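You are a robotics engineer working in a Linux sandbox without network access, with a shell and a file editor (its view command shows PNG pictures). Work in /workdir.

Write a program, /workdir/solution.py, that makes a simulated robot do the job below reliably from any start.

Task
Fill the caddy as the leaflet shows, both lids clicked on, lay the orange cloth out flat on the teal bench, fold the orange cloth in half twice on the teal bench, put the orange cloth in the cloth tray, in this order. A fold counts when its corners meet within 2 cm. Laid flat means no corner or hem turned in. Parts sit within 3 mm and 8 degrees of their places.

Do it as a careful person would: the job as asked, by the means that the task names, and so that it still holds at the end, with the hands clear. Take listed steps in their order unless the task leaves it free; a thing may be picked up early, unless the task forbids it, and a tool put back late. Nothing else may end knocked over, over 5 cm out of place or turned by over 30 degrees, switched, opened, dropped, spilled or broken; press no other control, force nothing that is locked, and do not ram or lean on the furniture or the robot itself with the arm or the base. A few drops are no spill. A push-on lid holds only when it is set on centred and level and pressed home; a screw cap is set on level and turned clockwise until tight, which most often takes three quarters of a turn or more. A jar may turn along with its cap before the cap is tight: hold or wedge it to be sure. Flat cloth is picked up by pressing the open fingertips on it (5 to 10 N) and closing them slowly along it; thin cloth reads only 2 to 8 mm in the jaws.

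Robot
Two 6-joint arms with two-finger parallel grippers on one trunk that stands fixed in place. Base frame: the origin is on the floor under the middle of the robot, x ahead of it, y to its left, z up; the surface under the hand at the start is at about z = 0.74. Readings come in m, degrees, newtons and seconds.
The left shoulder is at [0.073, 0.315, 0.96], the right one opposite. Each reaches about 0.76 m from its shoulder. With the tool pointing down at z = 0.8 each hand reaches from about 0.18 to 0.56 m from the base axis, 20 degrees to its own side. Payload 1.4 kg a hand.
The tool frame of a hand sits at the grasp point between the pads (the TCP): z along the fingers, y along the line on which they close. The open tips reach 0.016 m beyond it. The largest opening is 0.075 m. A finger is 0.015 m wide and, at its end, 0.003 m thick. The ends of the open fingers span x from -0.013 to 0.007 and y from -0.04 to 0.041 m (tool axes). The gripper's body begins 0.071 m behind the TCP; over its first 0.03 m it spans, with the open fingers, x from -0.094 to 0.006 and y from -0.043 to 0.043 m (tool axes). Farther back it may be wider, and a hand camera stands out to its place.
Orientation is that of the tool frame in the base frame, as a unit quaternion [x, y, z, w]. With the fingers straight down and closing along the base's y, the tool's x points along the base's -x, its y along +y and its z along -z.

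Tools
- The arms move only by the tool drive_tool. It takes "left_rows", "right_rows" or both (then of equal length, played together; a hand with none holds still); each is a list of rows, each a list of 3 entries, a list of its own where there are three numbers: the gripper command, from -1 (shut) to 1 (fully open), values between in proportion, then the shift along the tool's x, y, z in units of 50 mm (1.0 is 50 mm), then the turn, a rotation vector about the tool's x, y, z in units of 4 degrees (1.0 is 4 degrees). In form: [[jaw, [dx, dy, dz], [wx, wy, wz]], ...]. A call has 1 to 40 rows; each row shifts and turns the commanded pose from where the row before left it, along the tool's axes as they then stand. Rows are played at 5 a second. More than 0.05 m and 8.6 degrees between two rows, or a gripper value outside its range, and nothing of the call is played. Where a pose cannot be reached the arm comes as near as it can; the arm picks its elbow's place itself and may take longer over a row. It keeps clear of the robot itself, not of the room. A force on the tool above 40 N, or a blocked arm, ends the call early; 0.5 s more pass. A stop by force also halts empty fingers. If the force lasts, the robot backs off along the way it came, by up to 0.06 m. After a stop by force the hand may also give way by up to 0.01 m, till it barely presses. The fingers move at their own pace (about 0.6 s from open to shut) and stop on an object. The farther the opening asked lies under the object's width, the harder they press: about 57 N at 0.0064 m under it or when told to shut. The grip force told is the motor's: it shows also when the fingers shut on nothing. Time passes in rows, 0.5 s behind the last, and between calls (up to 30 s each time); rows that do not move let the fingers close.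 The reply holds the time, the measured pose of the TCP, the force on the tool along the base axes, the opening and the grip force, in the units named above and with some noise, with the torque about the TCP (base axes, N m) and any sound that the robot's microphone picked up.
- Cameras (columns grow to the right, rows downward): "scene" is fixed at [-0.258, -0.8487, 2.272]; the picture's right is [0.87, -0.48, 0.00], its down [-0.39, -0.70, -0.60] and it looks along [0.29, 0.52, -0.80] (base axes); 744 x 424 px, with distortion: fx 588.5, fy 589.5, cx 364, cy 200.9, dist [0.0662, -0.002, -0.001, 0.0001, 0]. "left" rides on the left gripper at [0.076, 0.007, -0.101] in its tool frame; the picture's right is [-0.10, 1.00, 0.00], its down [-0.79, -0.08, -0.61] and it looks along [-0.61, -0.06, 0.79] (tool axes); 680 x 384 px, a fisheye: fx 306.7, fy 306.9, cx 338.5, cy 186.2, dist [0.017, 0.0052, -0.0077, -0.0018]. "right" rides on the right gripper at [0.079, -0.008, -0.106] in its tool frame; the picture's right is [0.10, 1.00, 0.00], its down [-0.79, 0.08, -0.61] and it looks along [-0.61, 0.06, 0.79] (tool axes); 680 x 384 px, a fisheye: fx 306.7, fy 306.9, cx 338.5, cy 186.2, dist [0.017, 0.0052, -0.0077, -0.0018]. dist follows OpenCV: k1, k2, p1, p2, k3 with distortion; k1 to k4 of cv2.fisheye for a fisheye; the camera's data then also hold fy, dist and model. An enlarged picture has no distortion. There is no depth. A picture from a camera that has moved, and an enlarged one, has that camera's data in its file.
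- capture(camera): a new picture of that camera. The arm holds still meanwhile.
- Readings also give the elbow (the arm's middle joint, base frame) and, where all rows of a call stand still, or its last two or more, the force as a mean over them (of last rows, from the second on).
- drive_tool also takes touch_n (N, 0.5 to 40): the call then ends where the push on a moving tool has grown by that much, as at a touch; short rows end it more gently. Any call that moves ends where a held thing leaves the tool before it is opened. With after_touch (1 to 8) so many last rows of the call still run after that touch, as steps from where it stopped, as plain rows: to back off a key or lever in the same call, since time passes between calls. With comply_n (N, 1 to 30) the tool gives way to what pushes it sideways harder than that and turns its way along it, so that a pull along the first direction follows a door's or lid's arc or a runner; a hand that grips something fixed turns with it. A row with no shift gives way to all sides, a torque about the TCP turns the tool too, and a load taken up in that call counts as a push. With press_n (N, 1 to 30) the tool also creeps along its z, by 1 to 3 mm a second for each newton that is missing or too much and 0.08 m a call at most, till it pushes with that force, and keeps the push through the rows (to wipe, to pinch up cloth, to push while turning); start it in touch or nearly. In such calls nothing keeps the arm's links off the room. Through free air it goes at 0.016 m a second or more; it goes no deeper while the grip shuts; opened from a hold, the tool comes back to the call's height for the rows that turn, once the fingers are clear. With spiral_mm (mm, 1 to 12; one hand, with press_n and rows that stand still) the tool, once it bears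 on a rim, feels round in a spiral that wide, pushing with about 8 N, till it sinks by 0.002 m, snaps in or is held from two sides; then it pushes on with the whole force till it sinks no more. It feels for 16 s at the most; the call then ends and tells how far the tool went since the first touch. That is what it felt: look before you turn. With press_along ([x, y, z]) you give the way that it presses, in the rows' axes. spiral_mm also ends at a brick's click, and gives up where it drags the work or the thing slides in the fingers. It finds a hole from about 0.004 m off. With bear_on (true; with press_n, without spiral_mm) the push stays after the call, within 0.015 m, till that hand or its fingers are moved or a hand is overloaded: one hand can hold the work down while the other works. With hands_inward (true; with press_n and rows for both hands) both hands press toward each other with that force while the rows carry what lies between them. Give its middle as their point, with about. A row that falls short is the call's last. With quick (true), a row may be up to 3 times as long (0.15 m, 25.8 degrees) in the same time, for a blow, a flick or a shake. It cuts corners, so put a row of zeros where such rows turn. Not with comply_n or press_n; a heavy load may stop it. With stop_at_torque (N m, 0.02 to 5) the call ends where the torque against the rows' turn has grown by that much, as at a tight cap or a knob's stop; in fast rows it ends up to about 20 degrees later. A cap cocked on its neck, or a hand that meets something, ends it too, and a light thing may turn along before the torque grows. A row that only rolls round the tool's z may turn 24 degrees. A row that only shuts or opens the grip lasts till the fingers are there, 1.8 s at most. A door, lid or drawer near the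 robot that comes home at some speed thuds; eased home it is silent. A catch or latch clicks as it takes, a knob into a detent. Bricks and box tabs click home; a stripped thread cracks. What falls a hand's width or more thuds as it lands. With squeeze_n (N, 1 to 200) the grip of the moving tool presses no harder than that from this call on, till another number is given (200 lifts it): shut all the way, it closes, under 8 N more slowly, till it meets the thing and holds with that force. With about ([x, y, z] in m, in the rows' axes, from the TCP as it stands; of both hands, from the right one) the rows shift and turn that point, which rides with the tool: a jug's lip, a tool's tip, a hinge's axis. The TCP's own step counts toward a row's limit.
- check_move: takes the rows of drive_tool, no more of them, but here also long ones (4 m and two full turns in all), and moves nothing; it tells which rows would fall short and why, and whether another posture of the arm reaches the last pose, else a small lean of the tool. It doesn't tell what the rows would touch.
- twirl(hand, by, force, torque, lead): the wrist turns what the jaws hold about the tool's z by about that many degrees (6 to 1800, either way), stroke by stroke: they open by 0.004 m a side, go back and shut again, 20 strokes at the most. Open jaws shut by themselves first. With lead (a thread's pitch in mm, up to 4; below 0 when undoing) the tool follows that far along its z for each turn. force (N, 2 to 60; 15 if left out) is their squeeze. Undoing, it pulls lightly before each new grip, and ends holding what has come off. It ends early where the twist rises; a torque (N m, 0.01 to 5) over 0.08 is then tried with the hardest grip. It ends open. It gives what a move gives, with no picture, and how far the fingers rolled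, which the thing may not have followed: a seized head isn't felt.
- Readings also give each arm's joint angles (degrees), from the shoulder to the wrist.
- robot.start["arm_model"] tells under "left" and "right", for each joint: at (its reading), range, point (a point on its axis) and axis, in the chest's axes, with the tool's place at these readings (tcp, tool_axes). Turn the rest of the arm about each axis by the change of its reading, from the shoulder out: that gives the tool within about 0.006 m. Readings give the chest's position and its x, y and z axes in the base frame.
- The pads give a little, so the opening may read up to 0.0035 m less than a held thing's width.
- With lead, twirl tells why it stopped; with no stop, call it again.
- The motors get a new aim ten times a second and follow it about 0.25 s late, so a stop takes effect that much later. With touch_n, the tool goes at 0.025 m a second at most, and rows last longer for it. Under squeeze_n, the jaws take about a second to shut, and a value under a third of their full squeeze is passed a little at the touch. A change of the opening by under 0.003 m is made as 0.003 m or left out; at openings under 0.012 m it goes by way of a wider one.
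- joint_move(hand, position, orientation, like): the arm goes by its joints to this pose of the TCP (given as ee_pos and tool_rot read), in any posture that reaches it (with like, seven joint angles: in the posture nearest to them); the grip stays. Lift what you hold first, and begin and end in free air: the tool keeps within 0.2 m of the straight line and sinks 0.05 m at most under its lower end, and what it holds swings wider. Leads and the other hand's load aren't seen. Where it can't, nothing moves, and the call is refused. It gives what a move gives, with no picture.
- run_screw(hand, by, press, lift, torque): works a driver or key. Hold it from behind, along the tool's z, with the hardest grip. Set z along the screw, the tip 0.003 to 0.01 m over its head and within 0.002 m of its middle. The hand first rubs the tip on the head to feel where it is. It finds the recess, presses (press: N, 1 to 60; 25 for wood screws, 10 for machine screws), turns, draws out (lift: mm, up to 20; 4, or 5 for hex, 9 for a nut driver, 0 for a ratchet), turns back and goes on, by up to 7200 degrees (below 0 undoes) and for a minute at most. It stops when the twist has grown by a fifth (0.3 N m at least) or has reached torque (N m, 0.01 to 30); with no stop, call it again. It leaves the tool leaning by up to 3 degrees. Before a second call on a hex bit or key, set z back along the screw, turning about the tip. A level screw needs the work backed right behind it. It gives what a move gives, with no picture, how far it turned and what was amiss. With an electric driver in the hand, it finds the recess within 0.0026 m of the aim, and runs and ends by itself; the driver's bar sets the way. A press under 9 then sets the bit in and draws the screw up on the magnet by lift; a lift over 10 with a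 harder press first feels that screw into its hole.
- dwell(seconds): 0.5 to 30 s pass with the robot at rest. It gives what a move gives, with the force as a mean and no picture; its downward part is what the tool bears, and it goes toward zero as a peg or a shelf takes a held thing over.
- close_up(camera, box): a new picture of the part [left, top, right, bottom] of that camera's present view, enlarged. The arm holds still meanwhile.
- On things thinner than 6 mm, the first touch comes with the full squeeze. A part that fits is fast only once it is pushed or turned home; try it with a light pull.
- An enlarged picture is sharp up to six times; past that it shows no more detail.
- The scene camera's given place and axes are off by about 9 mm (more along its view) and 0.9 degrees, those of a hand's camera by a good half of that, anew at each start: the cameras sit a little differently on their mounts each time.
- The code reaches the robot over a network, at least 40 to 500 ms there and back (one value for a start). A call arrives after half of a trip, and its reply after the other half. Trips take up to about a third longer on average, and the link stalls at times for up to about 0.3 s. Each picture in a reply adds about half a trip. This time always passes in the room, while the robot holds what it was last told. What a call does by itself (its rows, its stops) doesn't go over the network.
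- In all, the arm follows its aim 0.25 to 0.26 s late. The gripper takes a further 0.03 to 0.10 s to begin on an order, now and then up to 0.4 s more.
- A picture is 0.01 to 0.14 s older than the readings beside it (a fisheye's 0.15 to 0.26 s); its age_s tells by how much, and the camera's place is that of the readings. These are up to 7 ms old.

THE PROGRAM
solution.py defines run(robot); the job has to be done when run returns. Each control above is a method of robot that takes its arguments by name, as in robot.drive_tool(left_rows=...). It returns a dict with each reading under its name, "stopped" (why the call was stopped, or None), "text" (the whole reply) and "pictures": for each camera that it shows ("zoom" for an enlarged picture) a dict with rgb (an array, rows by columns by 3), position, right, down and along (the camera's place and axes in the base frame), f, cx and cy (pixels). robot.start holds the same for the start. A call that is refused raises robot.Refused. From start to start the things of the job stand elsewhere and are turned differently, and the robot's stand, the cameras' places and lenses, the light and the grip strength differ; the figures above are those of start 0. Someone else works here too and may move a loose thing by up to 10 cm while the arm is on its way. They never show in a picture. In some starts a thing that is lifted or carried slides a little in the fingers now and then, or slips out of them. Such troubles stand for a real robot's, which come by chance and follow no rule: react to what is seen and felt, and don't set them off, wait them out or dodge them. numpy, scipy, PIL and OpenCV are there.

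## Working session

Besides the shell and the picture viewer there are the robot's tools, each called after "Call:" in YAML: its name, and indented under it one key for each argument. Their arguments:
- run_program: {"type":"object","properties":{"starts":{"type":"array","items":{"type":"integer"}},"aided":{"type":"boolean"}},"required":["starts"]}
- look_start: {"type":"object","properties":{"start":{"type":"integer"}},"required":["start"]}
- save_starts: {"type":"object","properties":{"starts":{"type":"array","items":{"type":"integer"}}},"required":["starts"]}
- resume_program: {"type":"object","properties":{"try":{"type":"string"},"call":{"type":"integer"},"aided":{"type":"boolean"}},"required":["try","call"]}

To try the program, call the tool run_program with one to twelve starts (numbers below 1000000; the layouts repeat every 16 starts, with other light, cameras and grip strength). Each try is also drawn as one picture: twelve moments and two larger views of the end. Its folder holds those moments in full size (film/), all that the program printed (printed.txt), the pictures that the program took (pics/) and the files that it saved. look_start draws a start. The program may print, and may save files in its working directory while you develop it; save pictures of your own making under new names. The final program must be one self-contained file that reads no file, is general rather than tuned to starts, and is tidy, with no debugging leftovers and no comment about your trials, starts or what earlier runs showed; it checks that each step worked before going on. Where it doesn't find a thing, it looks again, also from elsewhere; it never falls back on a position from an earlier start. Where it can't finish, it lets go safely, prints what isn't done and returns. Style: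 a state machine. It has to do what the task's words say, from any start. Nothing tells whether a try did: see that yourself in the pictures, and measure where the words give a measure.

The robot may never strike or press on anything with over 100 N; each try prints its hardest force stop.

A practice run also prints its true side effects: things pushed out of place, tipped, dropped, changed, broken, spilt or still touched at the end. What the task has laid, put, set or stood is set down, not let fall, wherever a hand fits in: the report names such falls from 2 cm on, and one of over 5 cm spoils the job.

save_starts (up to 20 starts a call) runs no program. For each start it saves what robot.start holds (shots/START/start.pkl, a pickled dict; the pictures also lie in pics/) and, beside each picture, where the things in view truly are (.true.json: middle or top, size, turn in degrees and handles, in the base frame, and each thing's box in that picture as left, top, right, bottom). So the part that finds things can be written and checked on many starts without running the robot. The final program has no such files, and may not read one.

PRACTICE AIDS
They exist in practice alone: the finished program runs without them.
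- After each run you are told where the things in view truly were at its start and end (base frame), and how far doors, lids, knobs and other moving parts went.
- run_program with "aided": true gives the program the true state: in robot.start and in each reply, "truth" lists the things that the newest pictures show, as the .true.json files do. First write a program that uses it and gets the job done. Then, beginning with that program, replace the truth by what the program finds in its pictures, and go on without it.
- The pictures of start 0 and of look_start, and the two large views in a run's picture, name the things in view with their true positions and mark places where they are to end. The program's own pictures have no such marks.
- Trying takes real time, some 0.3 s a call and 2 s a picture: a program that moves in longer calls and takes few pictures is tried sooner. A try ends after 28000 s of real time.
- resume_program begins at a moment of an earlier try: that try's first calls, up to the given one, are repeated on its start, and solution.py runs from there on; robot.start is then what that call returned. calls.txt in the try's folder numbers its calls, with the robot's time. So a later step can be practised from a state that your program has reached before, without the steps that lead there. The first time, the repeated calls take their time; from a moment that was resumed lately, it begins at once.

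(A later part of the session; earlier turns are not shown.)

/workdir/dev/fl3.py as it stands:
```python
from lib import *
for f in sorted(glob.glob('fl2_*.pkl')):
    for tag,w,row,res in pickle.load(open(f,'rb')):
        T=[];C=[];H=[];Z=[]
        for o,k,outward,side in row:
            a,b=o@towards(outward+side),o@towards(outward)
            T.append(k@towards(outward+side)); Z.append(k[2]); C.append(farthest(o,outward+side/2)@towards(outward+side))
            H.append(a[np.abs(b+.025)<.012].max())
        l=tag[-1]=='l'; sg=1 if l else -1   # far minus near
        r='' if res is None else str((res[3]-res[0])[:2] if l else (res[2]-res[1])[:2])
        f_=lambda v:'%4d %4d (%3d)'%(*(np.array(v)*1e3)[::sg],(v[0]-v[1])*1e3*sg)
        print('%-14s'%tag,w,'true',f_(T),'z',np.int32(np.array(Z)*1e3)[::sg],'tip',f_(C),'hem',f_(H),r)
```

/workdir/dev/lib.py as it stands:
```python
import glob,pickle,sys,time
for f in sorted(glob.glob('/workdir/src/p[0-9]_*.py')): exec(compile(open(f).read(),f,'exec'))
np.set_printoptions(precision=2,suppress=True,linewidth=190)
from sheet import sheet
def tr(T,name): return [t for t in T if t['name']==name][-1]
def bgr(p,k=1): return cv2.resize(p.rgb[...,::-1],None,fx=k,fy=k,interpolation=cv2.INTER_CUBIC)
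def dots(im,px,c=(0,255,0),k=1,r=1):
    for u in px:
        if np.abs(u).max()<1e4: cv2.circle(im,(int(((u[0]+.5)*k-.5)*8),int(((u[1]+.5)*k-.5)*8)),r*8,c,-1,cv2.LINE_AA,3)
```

```bash
cd /workdir/src; cat p6_caddy.py; cat ../runs/107_start155/say.txt | cut -c1-200
```

```text
# ------------------------------------------------------------ filling the caddy

PAD = np.array([-0.001, 0.0, 0.009])
YAWS = np.arange(-180.0, 180, 5)
OVERVIEWS = (((0.29, 0.16, -15), (0.29, 0.5, 15), (0.47, 0.54, 10), (0.48, 0.12, -10)),
             ((0.4, 0.0, -60), (0.32, 0.3, -70), (0.32, 0.36, 70), (0.45, 0.62, 50), (0.55, 0.15, 10)))
FIRMLY_HELD = vec(0.0005, 0.0005, 0.0005, 0.004, 0.006)
LOOSELY_HELD = vec(0.005, 0.0007, 0.008, 0.01, 0.1)
IN_HOLE = vec(0.0006, 0.0006, 0.0005, 0.006, 0.006)
WIDE = (16, 12, 8, 5, 3, 2, 1.5, 1.5)
Berth = namedtuple("Berth", "pose entry")


def holding(hold, place, yaw):
    """The tool's poses that have a held part at a place, turned by these angles about its axis."""
    rot = place.R @ pointing(yaw) @ pointing().T @ hold.R.T
    return Pose(place.p - rot @ hold.p, rot)


class Caddy:
    """Puts the parts in their places with the left hand."""

    def __init__(self, hands):
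        self.hands, self.arm, self.parts = hands, hands.left, Parts(hands)
        self.seated, self.hold, self.yaw, self.spot = [], None, 0.0, None

    def seat(self, name):
        """Where a part belongs, and how far above that it first meets its hole or neck."""
        kind = PARTS[name]
        if kind.on == "caddy":
            place = to_world(self.hands.survey.pose_of("caddy"), vec(HOLES[name][:2], kind.seat))
            return Berth(upright(place), FIXTURES["caddy"].height - kind.seat)
        return Berth(joint(self.parts.poses[kind.on], upright(UP * kind.seat)), PARTS[kind.on].height - kind.seat)

    def look(self, held=None):
        """A picture that is posed by the caddy, if that shows."""
        picture = self.parts.look(self.arm, {held: joint(self.arm.pose, self.hold)} if held else {})
        for name in self.seated:
            self.parts.note(name, self.seat(name).pose)
        return picture

    def _go_and_face(self, target, yaw, distance):
        """Take the camera to a view of a point. False if that is out of reach."""
        goals = (self.hands.viewing(self.arm, target, pointing(yaw, lean), distance) for lean in range(0, 50, 5))
        goal = next(filter(self.arm.comfortable, goals), None)
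        if goal is not None:
            self.hands.travel({self.arm: goal}, 0.9, jaws=OPEN, rest=1)
        return goal is not None

    def survey(self):
        """Find the loose parts, from more sides if one of them does not show."""
        pictures, loose = [], sorted(PARTS.keys() - self.seated, key=lambda name: (-PARTS[name].height, name))
        for views in OVERVIEWS:
            for x, y, yaw in views:
                if self._go_and_face(vec(x, y, BENCH_Z), yaw, 0.35):
                    pictures.append(self.look())
            self.parts.chart(pictures)
            for name in loose:
                self.parts.note(name, None)
            for name in loose:
                self.parts.note(name, self.parts.detect(pictures, name))
            if self.parts.poses.keys() == PARTS.keys():
                break

    def _best_yaw(self, name, hold, place, lift, back, wish, latitude):
        """The cost and the yaw of the best way to hold a part at a place, coming from that much higher and farther back."""
        arm, poses = self.arm, holding(hold, place, YAWS)
        stops = [shifted(poses, (UP * lift - poses.R[..., 2] * back) * part) for part in (0, 0.5, 1)]
        good = np.flatnonzero(arm.comfortable(stops[0]) & arm.comfortable(stops[2]) & (np.abs(poses.R[:, 2, 1]) < 0.05))
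        if not len(good):
            return np.inf, 0
        seated = stands(place) and place.p[2] > BENCH_Z + 0.002
        opening, touched = 2 * PARTS[name].radius + 0.012, (name, PARTS[name].on) if seated else (name,)
        clear = np.min([self.hands.clearance(arm, picked(stop, good), opening, touched) for stop in stops], 0)
        room = np.degrees(arm.chain.room(arm.solve(picked(stops[2], good))))
        eyes, middle = carried(picked(poses, good), arm.mount.p[None]), place.p + UP * 0.008
        sight = middle + (eyes - middle) * np.linspace(0.1, 0.7, 13)[:, None]
        view = self.hands.gaps(sight, (*touched, "caddy", "cloth")).min(1)
        costs = ((np.maximum(0.012 - clear, 0) / 0.004) ** 2 + (np.maximum(20 - room, 0) / 10) ** 2 + 100 * (clear < 0)
                 + (np.degrees(wrapped(np.radians(YAWS[good] - wish))) / latitude) ** 2 + 200 * np.clip(0.012 - view, 0, 0.03))
        return costs.min(), YAWS[good][costs.argmin()]

    def _berth_yaw(self, name, hold, berth):
        return self._best_yaw(name, hold, berth.pose, berth.entry + 0.025, 0, -25, 25 if berth.entry else 200)

    def _stopovers(self, name):
        """Handy places on the bench with room around them: to stand a part up, or else to lay it crosswise first."""
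        points = on_bench(Plan((0.3, 0.18), (0.46, 0.5), 0.02).xy.reshape(-1, 2))
        room = np.minimum(*(self.hands.gaps(points + UP * z, [name]) for z in (0.001, -0.1)))
        points = points[np.argsort(0.2 * norm(points[:, :2] - [0.36, 0.3]) - np.minimum(room, 0.08))[:30:6]]
        poses = [upright(point) for point in points]
        if name in self.parts.poses and not stands(self.parts.poses[name]):
            poses += [PARTS[name].lying(point, self.hands.bearing(self.arm, point) + way) for point in points for way in (60, -60)]
        return [Berth(pose, 0.0) for pose in poses]

    def _plan(self, name):
        """A hold that suits both ends of a part's way. Where there is none for its seat, it goes to a stopover first."""
        kind, place = PARTS[name], self.parts.poses[name]
        back, bearing = max(kind.height - kind.hold + 0.02, 0.04), self.hands.bearing(self.arm, place.p)
        for spot in [None] * int(stands(place)) + self._stopovers(name):
            plans = []
            for lean in range(-120, 121, 5) if spot else range(0, 33, 4):
                axes = pointing(0, lean).T
                hold = Pose(PAD - axes[:, 2] * (kind.hold + abs(lean) * 5e-5), axes)
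                cost, yaw = self._best_yaw(name, hold, place, 0, back, bearing, 70 if stands(place) else 1000)
                if cost < 100:
                    cost += self._berth_yaw(name, hold, spot or self.seat(name))[0] + ((lean - 12) / 14) ** 2 * stands(place)
                plans.append((cost, hold, yaw))
            cost, hold, yaw = min(plans, key=lambda plan: plan[0])
            if cost < 100:
                self.spot = spot
                return hold, yaw, upright(-UP * back)
        raise Trouble(f"there is no way to take the {name}")

    def _opening(self, name, poses):
        """The widest opening that leaves room to the neighbours."""
        for spare in (0.034, 0.026, 0.02, 0.014, 0.009):
            opening = min(2 * PARTS[name].radius + spare, OPEN)
            if self.hands.clearance(self.arm, stacked(poses), opening, (name, PARTS[name].on, "caddy")).min() > 0.005:
                break
        return opening

    def _sight(self, name):
        """Where the loose part is now, in the arm's own reckoning."""
        pose, share = self.parts.fit([self.hands.look(self.arm)], name, self.parts.poses[name], reaches=WIDE)
        self.parts.note(name, PARTS[name].at_rest(pose) if share > 0.35 else None)
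        if name not in self.parts.poses:
            raise Trouble(f"the {name} is not where it was")
        return Pose(pose.p, self.parts.poses[name].R)

    def take(self, name):
        hands, arm, kind = self.hands, self.arm, PARTS[name]
        self.parts.tried.append((name, self.parts.poses[name].p))
        hold, yaw, way_out = self._plan(name)
        goal = holding(hold, self.parts.poses[name], yaw)
        hands.travel({arm: joint(goal, way_out)}, 0.88, jaws=self._opening(name, [goal, joint(goal, way_out)]), rest=1)
        goal = holding(hold, self._sight(name), yaw)
        hands.straight({arm: joint(goal, way_out)}, rest=1)
        hands.straight({arm: goal}, 0.01, rest=1)
        goal = holding(hold, self._sight(name), yaw)
        hands.settle({arm: goal}, 0.001, 3, PAD)
        hands.grip([arm], 2 * kind.radius + 0.006, 2)
        hands.grip([arm], 0.0, squeeze_n=kind.squeeze)
        self.hold = relative(arm.pose, joint(goal, hold))
        self.hold = Pose(self.hold.p * [1, 0, 1], turn(turn_of(self.hold.R @ hold.R.T) * [0, 1, 0]) @ hold.R)
        self._check_hold(name)
        self.parts.note(name, None)
        hands.straight({arm: hands.raised(arm, arm.pose, arm.pose.p[2] + 0.04)}, 0.008, rest=1)
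        self._check_hold(name)
        self._see_hold(hands.look(arm), name)

    def holds(self, name):
        return self.arm.laden and 0.55 < self.arm.width / (2 * PARTS[name].radius) < 1.15

    def _check_hold(self, name):
        if not self.holds(name):
            raise Trouble(f"the {name} is not in the fingers")

    def carry(self, name):
        """Bring the held part over its place, no higher than the things on the way ask for."""
        hands, arm, berth = self.hands, self.arm, self.spot or self.seat(name)
        self.yaw = self._berth_yaw(name, self.hold, berth)[1]
        aside = hands.survey.pose_of("caddy").R[:, 1] * (-0.008 if PARTS[name].on == "caddy" else 0)
        goal = holding(self.hold, shifted(berth.pose, UP * (berth.entry + 0.025) + aside), self.yaw)
        points = to_world(self.hold, PARTS[name].rings.points[::3])
        for height in max(arm.pose.p[2], goal.p[2]) + np.arange(0, 0.13, 0.015):
            ends = [hands.raised(arm, pose, height) for pose in (arm.pose, goal)]
            way = stacked([arm.true_pose(q, arm.errors) for q in np.linspace(*map(arm.solve, ends), 25)])
            swept = carried(way, points)
            if min(hands.clearance(arm, way, arm.width).min(), hands.gaps(swept).min(), swept[..., 2].min() - BENCH_Z) > 0.02:
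                break
        for move, pose, step in zip((hands.straight, hands.swing, hands.straight), ends + [goal], (0.015, 0.025, 0.012)):
            if norm(pose.p - arm.pose.p) > 0.004:
                move({arm: pose}, step, rest=1)
                self._check_hold(name)

    def _see_hold(self, picture, name):
        """Refine how the part sits in the fingers, and follow it if it has slid."""
        pose, width = joint(picture.tool, self.hold), self.arm.width
        best, share = self.parts.fit([picture], name, pose, FIRMLY_HELD, reaches=WIDE[4:], width=width)
        if share < 0.7:
            slides = np.arange(0, min(PARTS[name].height - PARTS[name].hold, 0.036), 0.006)
            slid, better = max((self.parts.fit([picture], name, shifted(pose, -UP * slide), LOOSELY_HELD, reaches=WIDE, width=width)
                                for slide in slides), key=lambda fit: fit[1])
            if better > max(share + 0.25, 0.6):
                best = slid
        self.hold = relative(picture.tool, best)

    def _aim(self, name):
        """Where the held part's seat is, in the arm's own reckoning."""
        host, expected = PARTS[name].on, self.seat(name).pose
        picture = self.look(name)
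        if norm(self.seat(name).pose.p - expected.p) > 0.012:
            raise Trouble("the caddy has been moved")
        self._see_hold(picture, name)
        if host in PARTS:
            self.parts.note(host, self.parts.fit([picture], host, self.seat(host).pose, IN_HOLE,
                                                 {name: joint(picture.tool, self.hold)})[0])
        return upright(joint(self.arm.pose, relative(picture.tool, self.seat(name).pose)).p)

    def _height(self, place):
        return to_world(self.arm.pose, self.hold.p)[2] - place.p[2]

    def _hover(self, place, height, tries):
        goal = holding(self.hold, shifted(place, UP * height), self.yaw)
        self.hands.edge_in(self.arm, goal, -0.018 * UP, self.hold.p, tries)

    def _lower(self, place, height):
        """Lower the held part to a height over a place; gives by how much it stays above that."""
        self.hands.go_on(self.arm, UP * (height - self._height(place)), 0.003)
        return self._height(place) - height

    def _press(self, force):
        """Press the held part down, then ease off."""
        hands, arm, lead = self.hands, self.arm, self.arm.lag
        hands.push({arm: -UP * force}, self.hold.p, 3 + int(force / 5))
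        pressing, easy = arm.q + arm.lag, arm.q + lead
        hands.play({arm: [(arm.chain.forward(q), arm.jaw) for q in np.linspace(pressing, easy, 5)[1:]]})

    def insert(self, name, attempt):
        """Lower the held part into its hole, or click it onto its neck. If that fails, lift it clear and give False."""
        hands, arm, entry, snaps = self.hands, self.arm, self.seat(name).entry, self.hands.snaps
        for height, tries in ((0.007, 1), (0.003, 5)):
            seat = shifted(self._aim(name), towards(137 * attempt) * 0.0012 * (attempt > 1))
            self._hover(seat, entry + height, tries)
        self._check_hold(name)
        if PARTS[name].on in PARTS:
            self._lower(seat, 0.0)
            for force in (18, 26):
                if hands.snaps == snaps and norm((to_world(arm.pose, self.hold.p) - seat.p)[:2]) < 0.004:
                    self._press(force)
            done = hands.snaps > snaps
        else:
            done = self._lower(seat, entry - 0.009) < 0.005 and self._lower(seat, -0.001) < 0.015
            if done:
                self._press(5)
                done = self._height(seat) < 0.004
        if not done:
            hands.straight({arm: holding(self.hold, shifted(seat, UP * (entry + 0.018)), self.yaw)}, 0.005, rest=1)
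        return done

    def divert(self, name):
        """Send the held part to a stopover instead of its seat."""
        self.spot = min(self._stopovers(name), key=lambda berth: self._berth_yaw(name, self.hold, berth)[0])

    def set_down(self, name):
        """Put the held part down at the stopover that it has been carried to."""
        self._see_hold(self.hands.look(self.arm), name)
        self._hover(self.spot.pose, 0.006, 1)
        self._lower(self.spot.pose, -0.002)
        self._press(2)
        self.let_go(name, PARTS[name].at_rest(joint(self.arm.pose, self.hold)))

    def let_go(self, name, pose):
        hands, arm = self.hands, self.arm
        clear = hands.raised(arm, arm.pose, arm.pose.p[2] + PARTS[name].height - PARTS[name].hold + 0.025)
        hands.grip([arm], self._opening(name, [arm.pose, clear]), squeeze_n=200)
        self.parts.note(name, pose)
        hands.straight({arm: clear}, 0.008, rest=1)

    def withdraw(self, name):
        """Lift the hand clear; unless it holds the part properly, it first lets go."""
        hands, arm = self.hands, self.arm
        if not self.holds(name):
            hands.grip([arm], min(arm.width + 0.008, OPEN), squeeze_n=200)
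        self.parts.note(name, None)
        hands.straight({arm: hands.raised(arm, arm.pose, 0.9)}, 0.01)

    def sits(self, name):
        """Whether a part shows in its place, from where the hand is or else from one of two other sides."""
        for yaw in (None, -40, 20):
            if yaw is not None:
                self._go_and_face(self.seat(name).pose.p, yaw, 0.26)
            if self.parts.fit([self.look()], name, self.seat(name).pose, IN_HOLE * 2, reaches=WIDE[3:])[1] > 0.4:
                return True
        return False
> calibrate 0 
checkpoint 32 choose_part t=63
> find_part 32 dispenser
> take_part 40 dispenser
> carry_part 53 dispenser
> insert_part 56 dispenser
> insert_part 66 dispenser
TROUBLE insert_part 68 Trouble('a move was stopped: stopped in row 18 (left hand): the held thing left the tool; the commanded pose is now the measured one') _hover time_s: 140.2
left_ee_pos: [0.5103, 0.3824, 0.8117]
left_tool_rot: [0.164, 0.982, -0.035, 0.085]
left_force: [-0.4, 0.5, 5.4]
left_torque: [0.03, -0.03, -0.03]

> recover_part 68 dispenser
> find_part 70 dispenser
TROUBLE find_part 96 Trouble('the dispenser was not found') g 
> recover_part 96 dispenser
> find_part 98 dispenser
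TROUBLE find_part 123 Trouble('the dispenser was not found') g 
> recover_part 123 dispenser
> find_part 125 dispenser
TROUBLE find_part 151 Trouble('the dispenser was not found') g 
> recover_part 151 dispenser
> find_part 153 dispenser
TROUBLE find_part 178 Trouble('the dispenser was not found') g 
> recover_part 178 dispenser
> finish 180 dispenser
```

```bash
cd /workdir/dev; python3 fv3.py 107:147 107:149 107:150 107:151 107:153; for s in 144 145 147 149 150 151 153 154 157 158 167; do echo == $s; grep -B3 -A1 "^  flaps" ../runs/107_start$s/say.txt | grep -E "flaps|see" | cut -c1-120; done
```

```text
== 144
see cloth 323 A1.03 U0.042 at [438, 14] len [310, 307, 307, 314] blunt [2, -3, 6, -1] T open 0.99 top 10
  flaps l 335 w1.9 [[-134, 28, 1], [139, 12, 8]]
  flaps r 336 w1.9 [[-140, -9, 8], [136, -22, 1]]
== 145
see cloth 413 A1.03 U0.027 at [431, -81] len [312, 307, 306, 311] blunt [3, 5, 2, -1] T open 0.99 top 7
  flaps l 423 w1.8 [[-136, 22, 1], [141, 14, 1]]
  flaps r 424 w1.8 [[-141, -11, 1], [136, -19, 1]]
== 147
see cloth 594 A1.01 U0.059 at [438, 9] len [312, 308, 303, 302] blunt [11, 0, -3, -4] T open 0.97 top 14
  flaps l 604 w2.3 [[-122, -4, 1], [135, 24, 10]]
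  flaps r 605 w2.3 [[-133, -22, 7], [141, -11, 10]]
== 149
see cloth 455 A1.01 U0.049 at [449, 8] len [303, 302, 315, 308] blunt [-7, 3, 2, 9] T open 0.98 top 14
  flaps l 465 w2.5 [[-137, 19, 3], [136, 12, 1]]
  flaps r 466 w2.2 [[-131, -7, 12], [140, -13, 3]]
== 150
see cloth 493 A1.04 U0.038 at [430, -3] len [316, 311, 304, 311] blunt [4, 8, -4, 2] T1 open 1.00 top 11
  flaps l 505 w1.8 [[-140, 19, 1], [135, 8, 5]]
  flaps r 506 w1.8 [[-133, -9, 1], [137, -21, 9]]
== 151
see cloth 404 A1.02 U0.016 at [432, 125] len [311, 307, 306, 306] blunt [1, 1, 1, -1] T open 0.98 top 8
  flaps l 414 w2.0 [[-139, 19, 1], [136, 17, 1]]
  flaps r 415 w2.0 [[-137, -16, 2], [140, -17, 1]]
== 153
see cloth 359 A1.03 U0.047 at [428, 111] len [305, 310, 312, 310] blunt [8, -2, 1, 3] T open 0.99 top 13
  flaps l 369 w1.8 [[-120, 0, 13], [136, 21, 1]]
  flaps r 370 w2.2 [[-138, -19, 1], [140, -12, 1]]
== 154
see cloth 392 A1.02 U0.031 at [433, -94] len [310, 311, 303, 308] blunt [0, 3, 2, 5] T open 0.99 top 12
  flaps l 401 w1.9 [[-135, 11, 9], [138, 8, 1]]
  flaps r 402 w2.2 [[-136, -21, 1], [138, -15, 1]]
== 157
see cloth 315 A1.01 U0.030 at [438, 9] len [305, 305, 309, 307] blunt [1, 0, -3, 5] T open 0.99 top 11
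  flaps l 325 w2.0 [[-134, 20, 12], [138, 12, 1]]
  flaps r 326 w2.3 [[-140, -11, 1], [133, -18, 10]]
== 158
see cloth 433 A1.00 U0.059 at [436, 2] len [313, 308, 295, 301] blunt [-3, 7, -2, -1] T open 0.97 top 12
  flaps l 443 w2.1 [[-137, 30, 1], [138, 10, 11]]
  flaps r 444 w2.4 [[-135, -10, 1], [140, -19, 1]]
== 167
see cloth 296 A1.02 U0.021 at [435, 118] len [312, 308, 306, 313] blunt [4, 5, 2, 6] T open 0.99 top 15
  flaps l 308 w1.5 [[-117, 26, 2], [132, 5, 15]]
see cloth 351 A1.04 U0.022 at [436, 107] len [312, 310, 312, 315] blunt [5, 3, -1, 4] T open 1.00 top 15
  flaps l 361 w2.2 [[-110, 29, 2], [132, 2, 14]]
see cloth 404 A1.04 U0.023 at [434, 111] len [312, 309, 310, 316] blunt [2, 3, -3, 3] T open 1.00 top 14
  flaps l 413 w3.3 [[-123, 23, 1], [130, 4, 14]]
  flaps r 414 w2.2 [[-113, -7, 1], [141, -17, 5]]
see cloth 456 A1.05 U0.020 at [436, 108] len [312, 310, 312, 315] blunt [5, 3, -1, 4] T open 1.00 top 14
  flaps l 468 w2.0 [[-114, 25, 2], [131, 6, 14]]
see cloth 511 A1.04 U0.017 at [439, 105] len [313, 310, 311, 314] blunt [5, 3, -1, 4] T open 1.00 top 14
  flaps l 521 w2.0 [[-118, 28, 2], [131, 2, 14]]
  flaps r 522 w2.4 [[-131, 1, 1], [141, -15, 4]]
```

View /workdir/v/a.png

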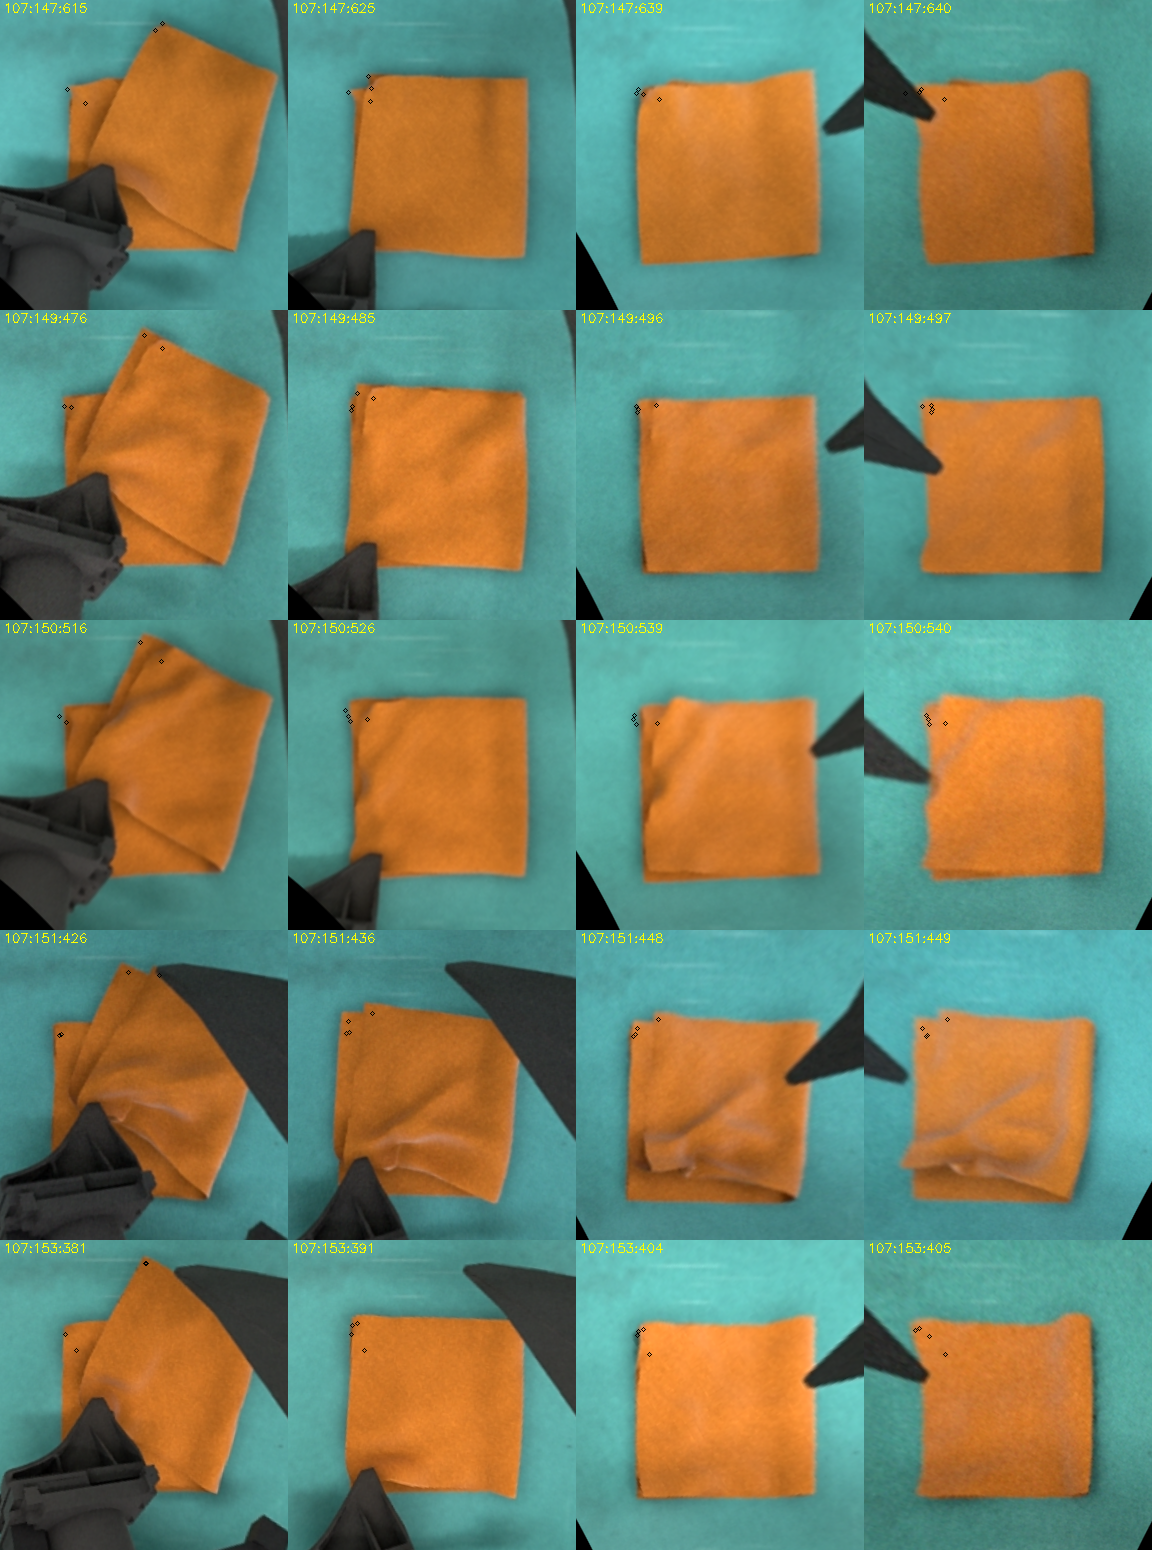

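```bash
cd /workdir/dev; ls -d ../runs/107_start* | xargs -P2 -n1 python3 fl2.py 2>&1 | tail -5; python3 fl3.py | grep ^107; python3 flv.py 107:147:604 107:153:369 107:167:308 107:167:414 107:150:506; cp ../v/a.png ../v/b.png; N=7 python3 fv.py 107 200 cloth 147,167; ls ../src
```

```text
107:144:335l   w1.9 true  138  135 (  3) z [8 1] tip  143  133 ( 10) hem  140  141 (  0) [-5 -4]
107:144:336r   w1.9 true  136  139 ( -2) z [1 8] tip  134  138 ( -3) hem  138  135 (  3) [-1 -7]
107:145:423l   w1.8 true  140  136 (  3) z [1 1] tip  135  134 (  1) hem  138  138 (  0) [4 2]
107:145:424r   w1.8 true  136  140 ( -3) z [1 1] tip  134  133 (  1) hem  138  135 (  2) [0 1]
107:147:604l   w2.3 true  135  122 ( 13) z [10  1] tip  141  122 ( 19) hem  141  146 ( -5) [13 16]
107:147:605r   w2.3 true  140  133 (  7) z [10  7] tip  145  137 (  7) hem  141  137 (  4) [ 7 -8]
107:149:465l   w2.5 true  136  136 (  0) z [1 3] tip  134  136 ( -1) hem  143  139 (  4) [-1 -7]
107:149:466r   w2.2 true  139  131 (  8) z [ 3 12] tip  138  138 (  0) hem  135  133 (  1) [13 14]
107:150:505l   w1.8 true  134  140 ( -5) z [5 1] tip  134  135 (  0) hem  142  137 (  4) [-5 -7]
107:150:506r   w1.8 true  137  132 (  4) z [9 1] tip  144  142 (  2) hem  147  140 (  6) [17 19]
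107:151:414l   w2.0 true  135  139 ( -3) z [1 1] tip  134  136 ( -1) hem  138  143 ( -5) [ 1 -2]
107:151:415r   w2.0 true  140  136 (  3) z [1 2] tip  133  134 ( -1) hem  138  137 (  1) [ 3 29]
107:153:369l   w1.8 true  136  119 ( 16) z [ 1 13] tip  136  128 (  7) hem  140  142 ( -2) [15 10]
107:153:370r   w2.2 true  139  138 (  1) z [1 1] tip  141  134 (  7) hem  140  137 (  3) [0 1]
107:154:401l   w1.9 true  138  134 (  3) z [1 9] tip  134  140 ( -5) hem  145  137 (  8) [-6 -7]
107:154:402r   w2.2 true  137  136 (  1) z [1 1] tip  130  131 (  0) hem  138  135 (  2) [-6 -9]
107:157:325l   w2.0 true  136  135 (  1) z [ 1 12] tip  133  139 ( -5) hem  140  138 (  1) [1 4]
107:157:326r   w2.3 true  133  138 ( -4) z [10  1] tip  144  130 ( 14) hem  142  133 (  8) [-6 -7]
107:158:443l   w2.1 true  137  138 ( -1) z [11  1] tip  141  135 (  6) hem  137  141 ( -3) [-2 -6]
107:158:444r   w2.4 true  140  134 (  6) z [1 1] tip  138  128 (  9) hem  140  134 (  5) [0 4]
107:167:308l   w1.5 true  131  117 ( 14) z [15  2] tip  146  113 ( 32) hem  150  119 ( 30) 
107:167:361l   w2.2 true  131  110 ( 20) z [14  2] tip  141  108 ( 33) hem  139  116 ( 23) 
107:167:413l   w3.3 true  129  123 (  6) z [14  1] tip  140  120 ( 20) hem  138  123 ( 14) 
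107:167:414r   w2.2 true  141  112 ( 28) z [5 1] tip  141  110 ( 30) hem  137  120 ( 17) 
107:167:468l   w2.0 true  130  114 ( 16) z [14  2] tip  141  110 ( 31) hem  140  116 ( 23) 
107:167:521l   w2.0 true  130  118 ( 11) z [14  2] tip  140  115 ( 24) hem  139  120 ( 19) [ 14 -20]
107:167:522r   w2.4 true  141  130 ( 10) z [4 1] tip  140  127 ( 12) hem  136  131 (  4) [13 30]
build.sh
dbg.py
old5k.txt
old7.txt
old7b.txt
old7c.txt
old7d.txt
old7e.txt
old7f.txt
old7g.txt
old7h.txt
old7i.txt
old7j.txt
old7k.txt
old7l.txt
old8a.txt
p0_head.py
p1_arm.py
p2_picture.py
p3_survey.py
p4_hands.py
p5_parts.py
p6_caddy.py
p7_cloth.py
p8_job.py
t1.py
t2.py
t3.py
x0.py
x1.py
x2.py
x3.py
x4.py
x5.py
x6.py
x7.py
x8.py
x9.py
xc.py
y1.py
z0.py
z1.py
z2.py
z3.py
```

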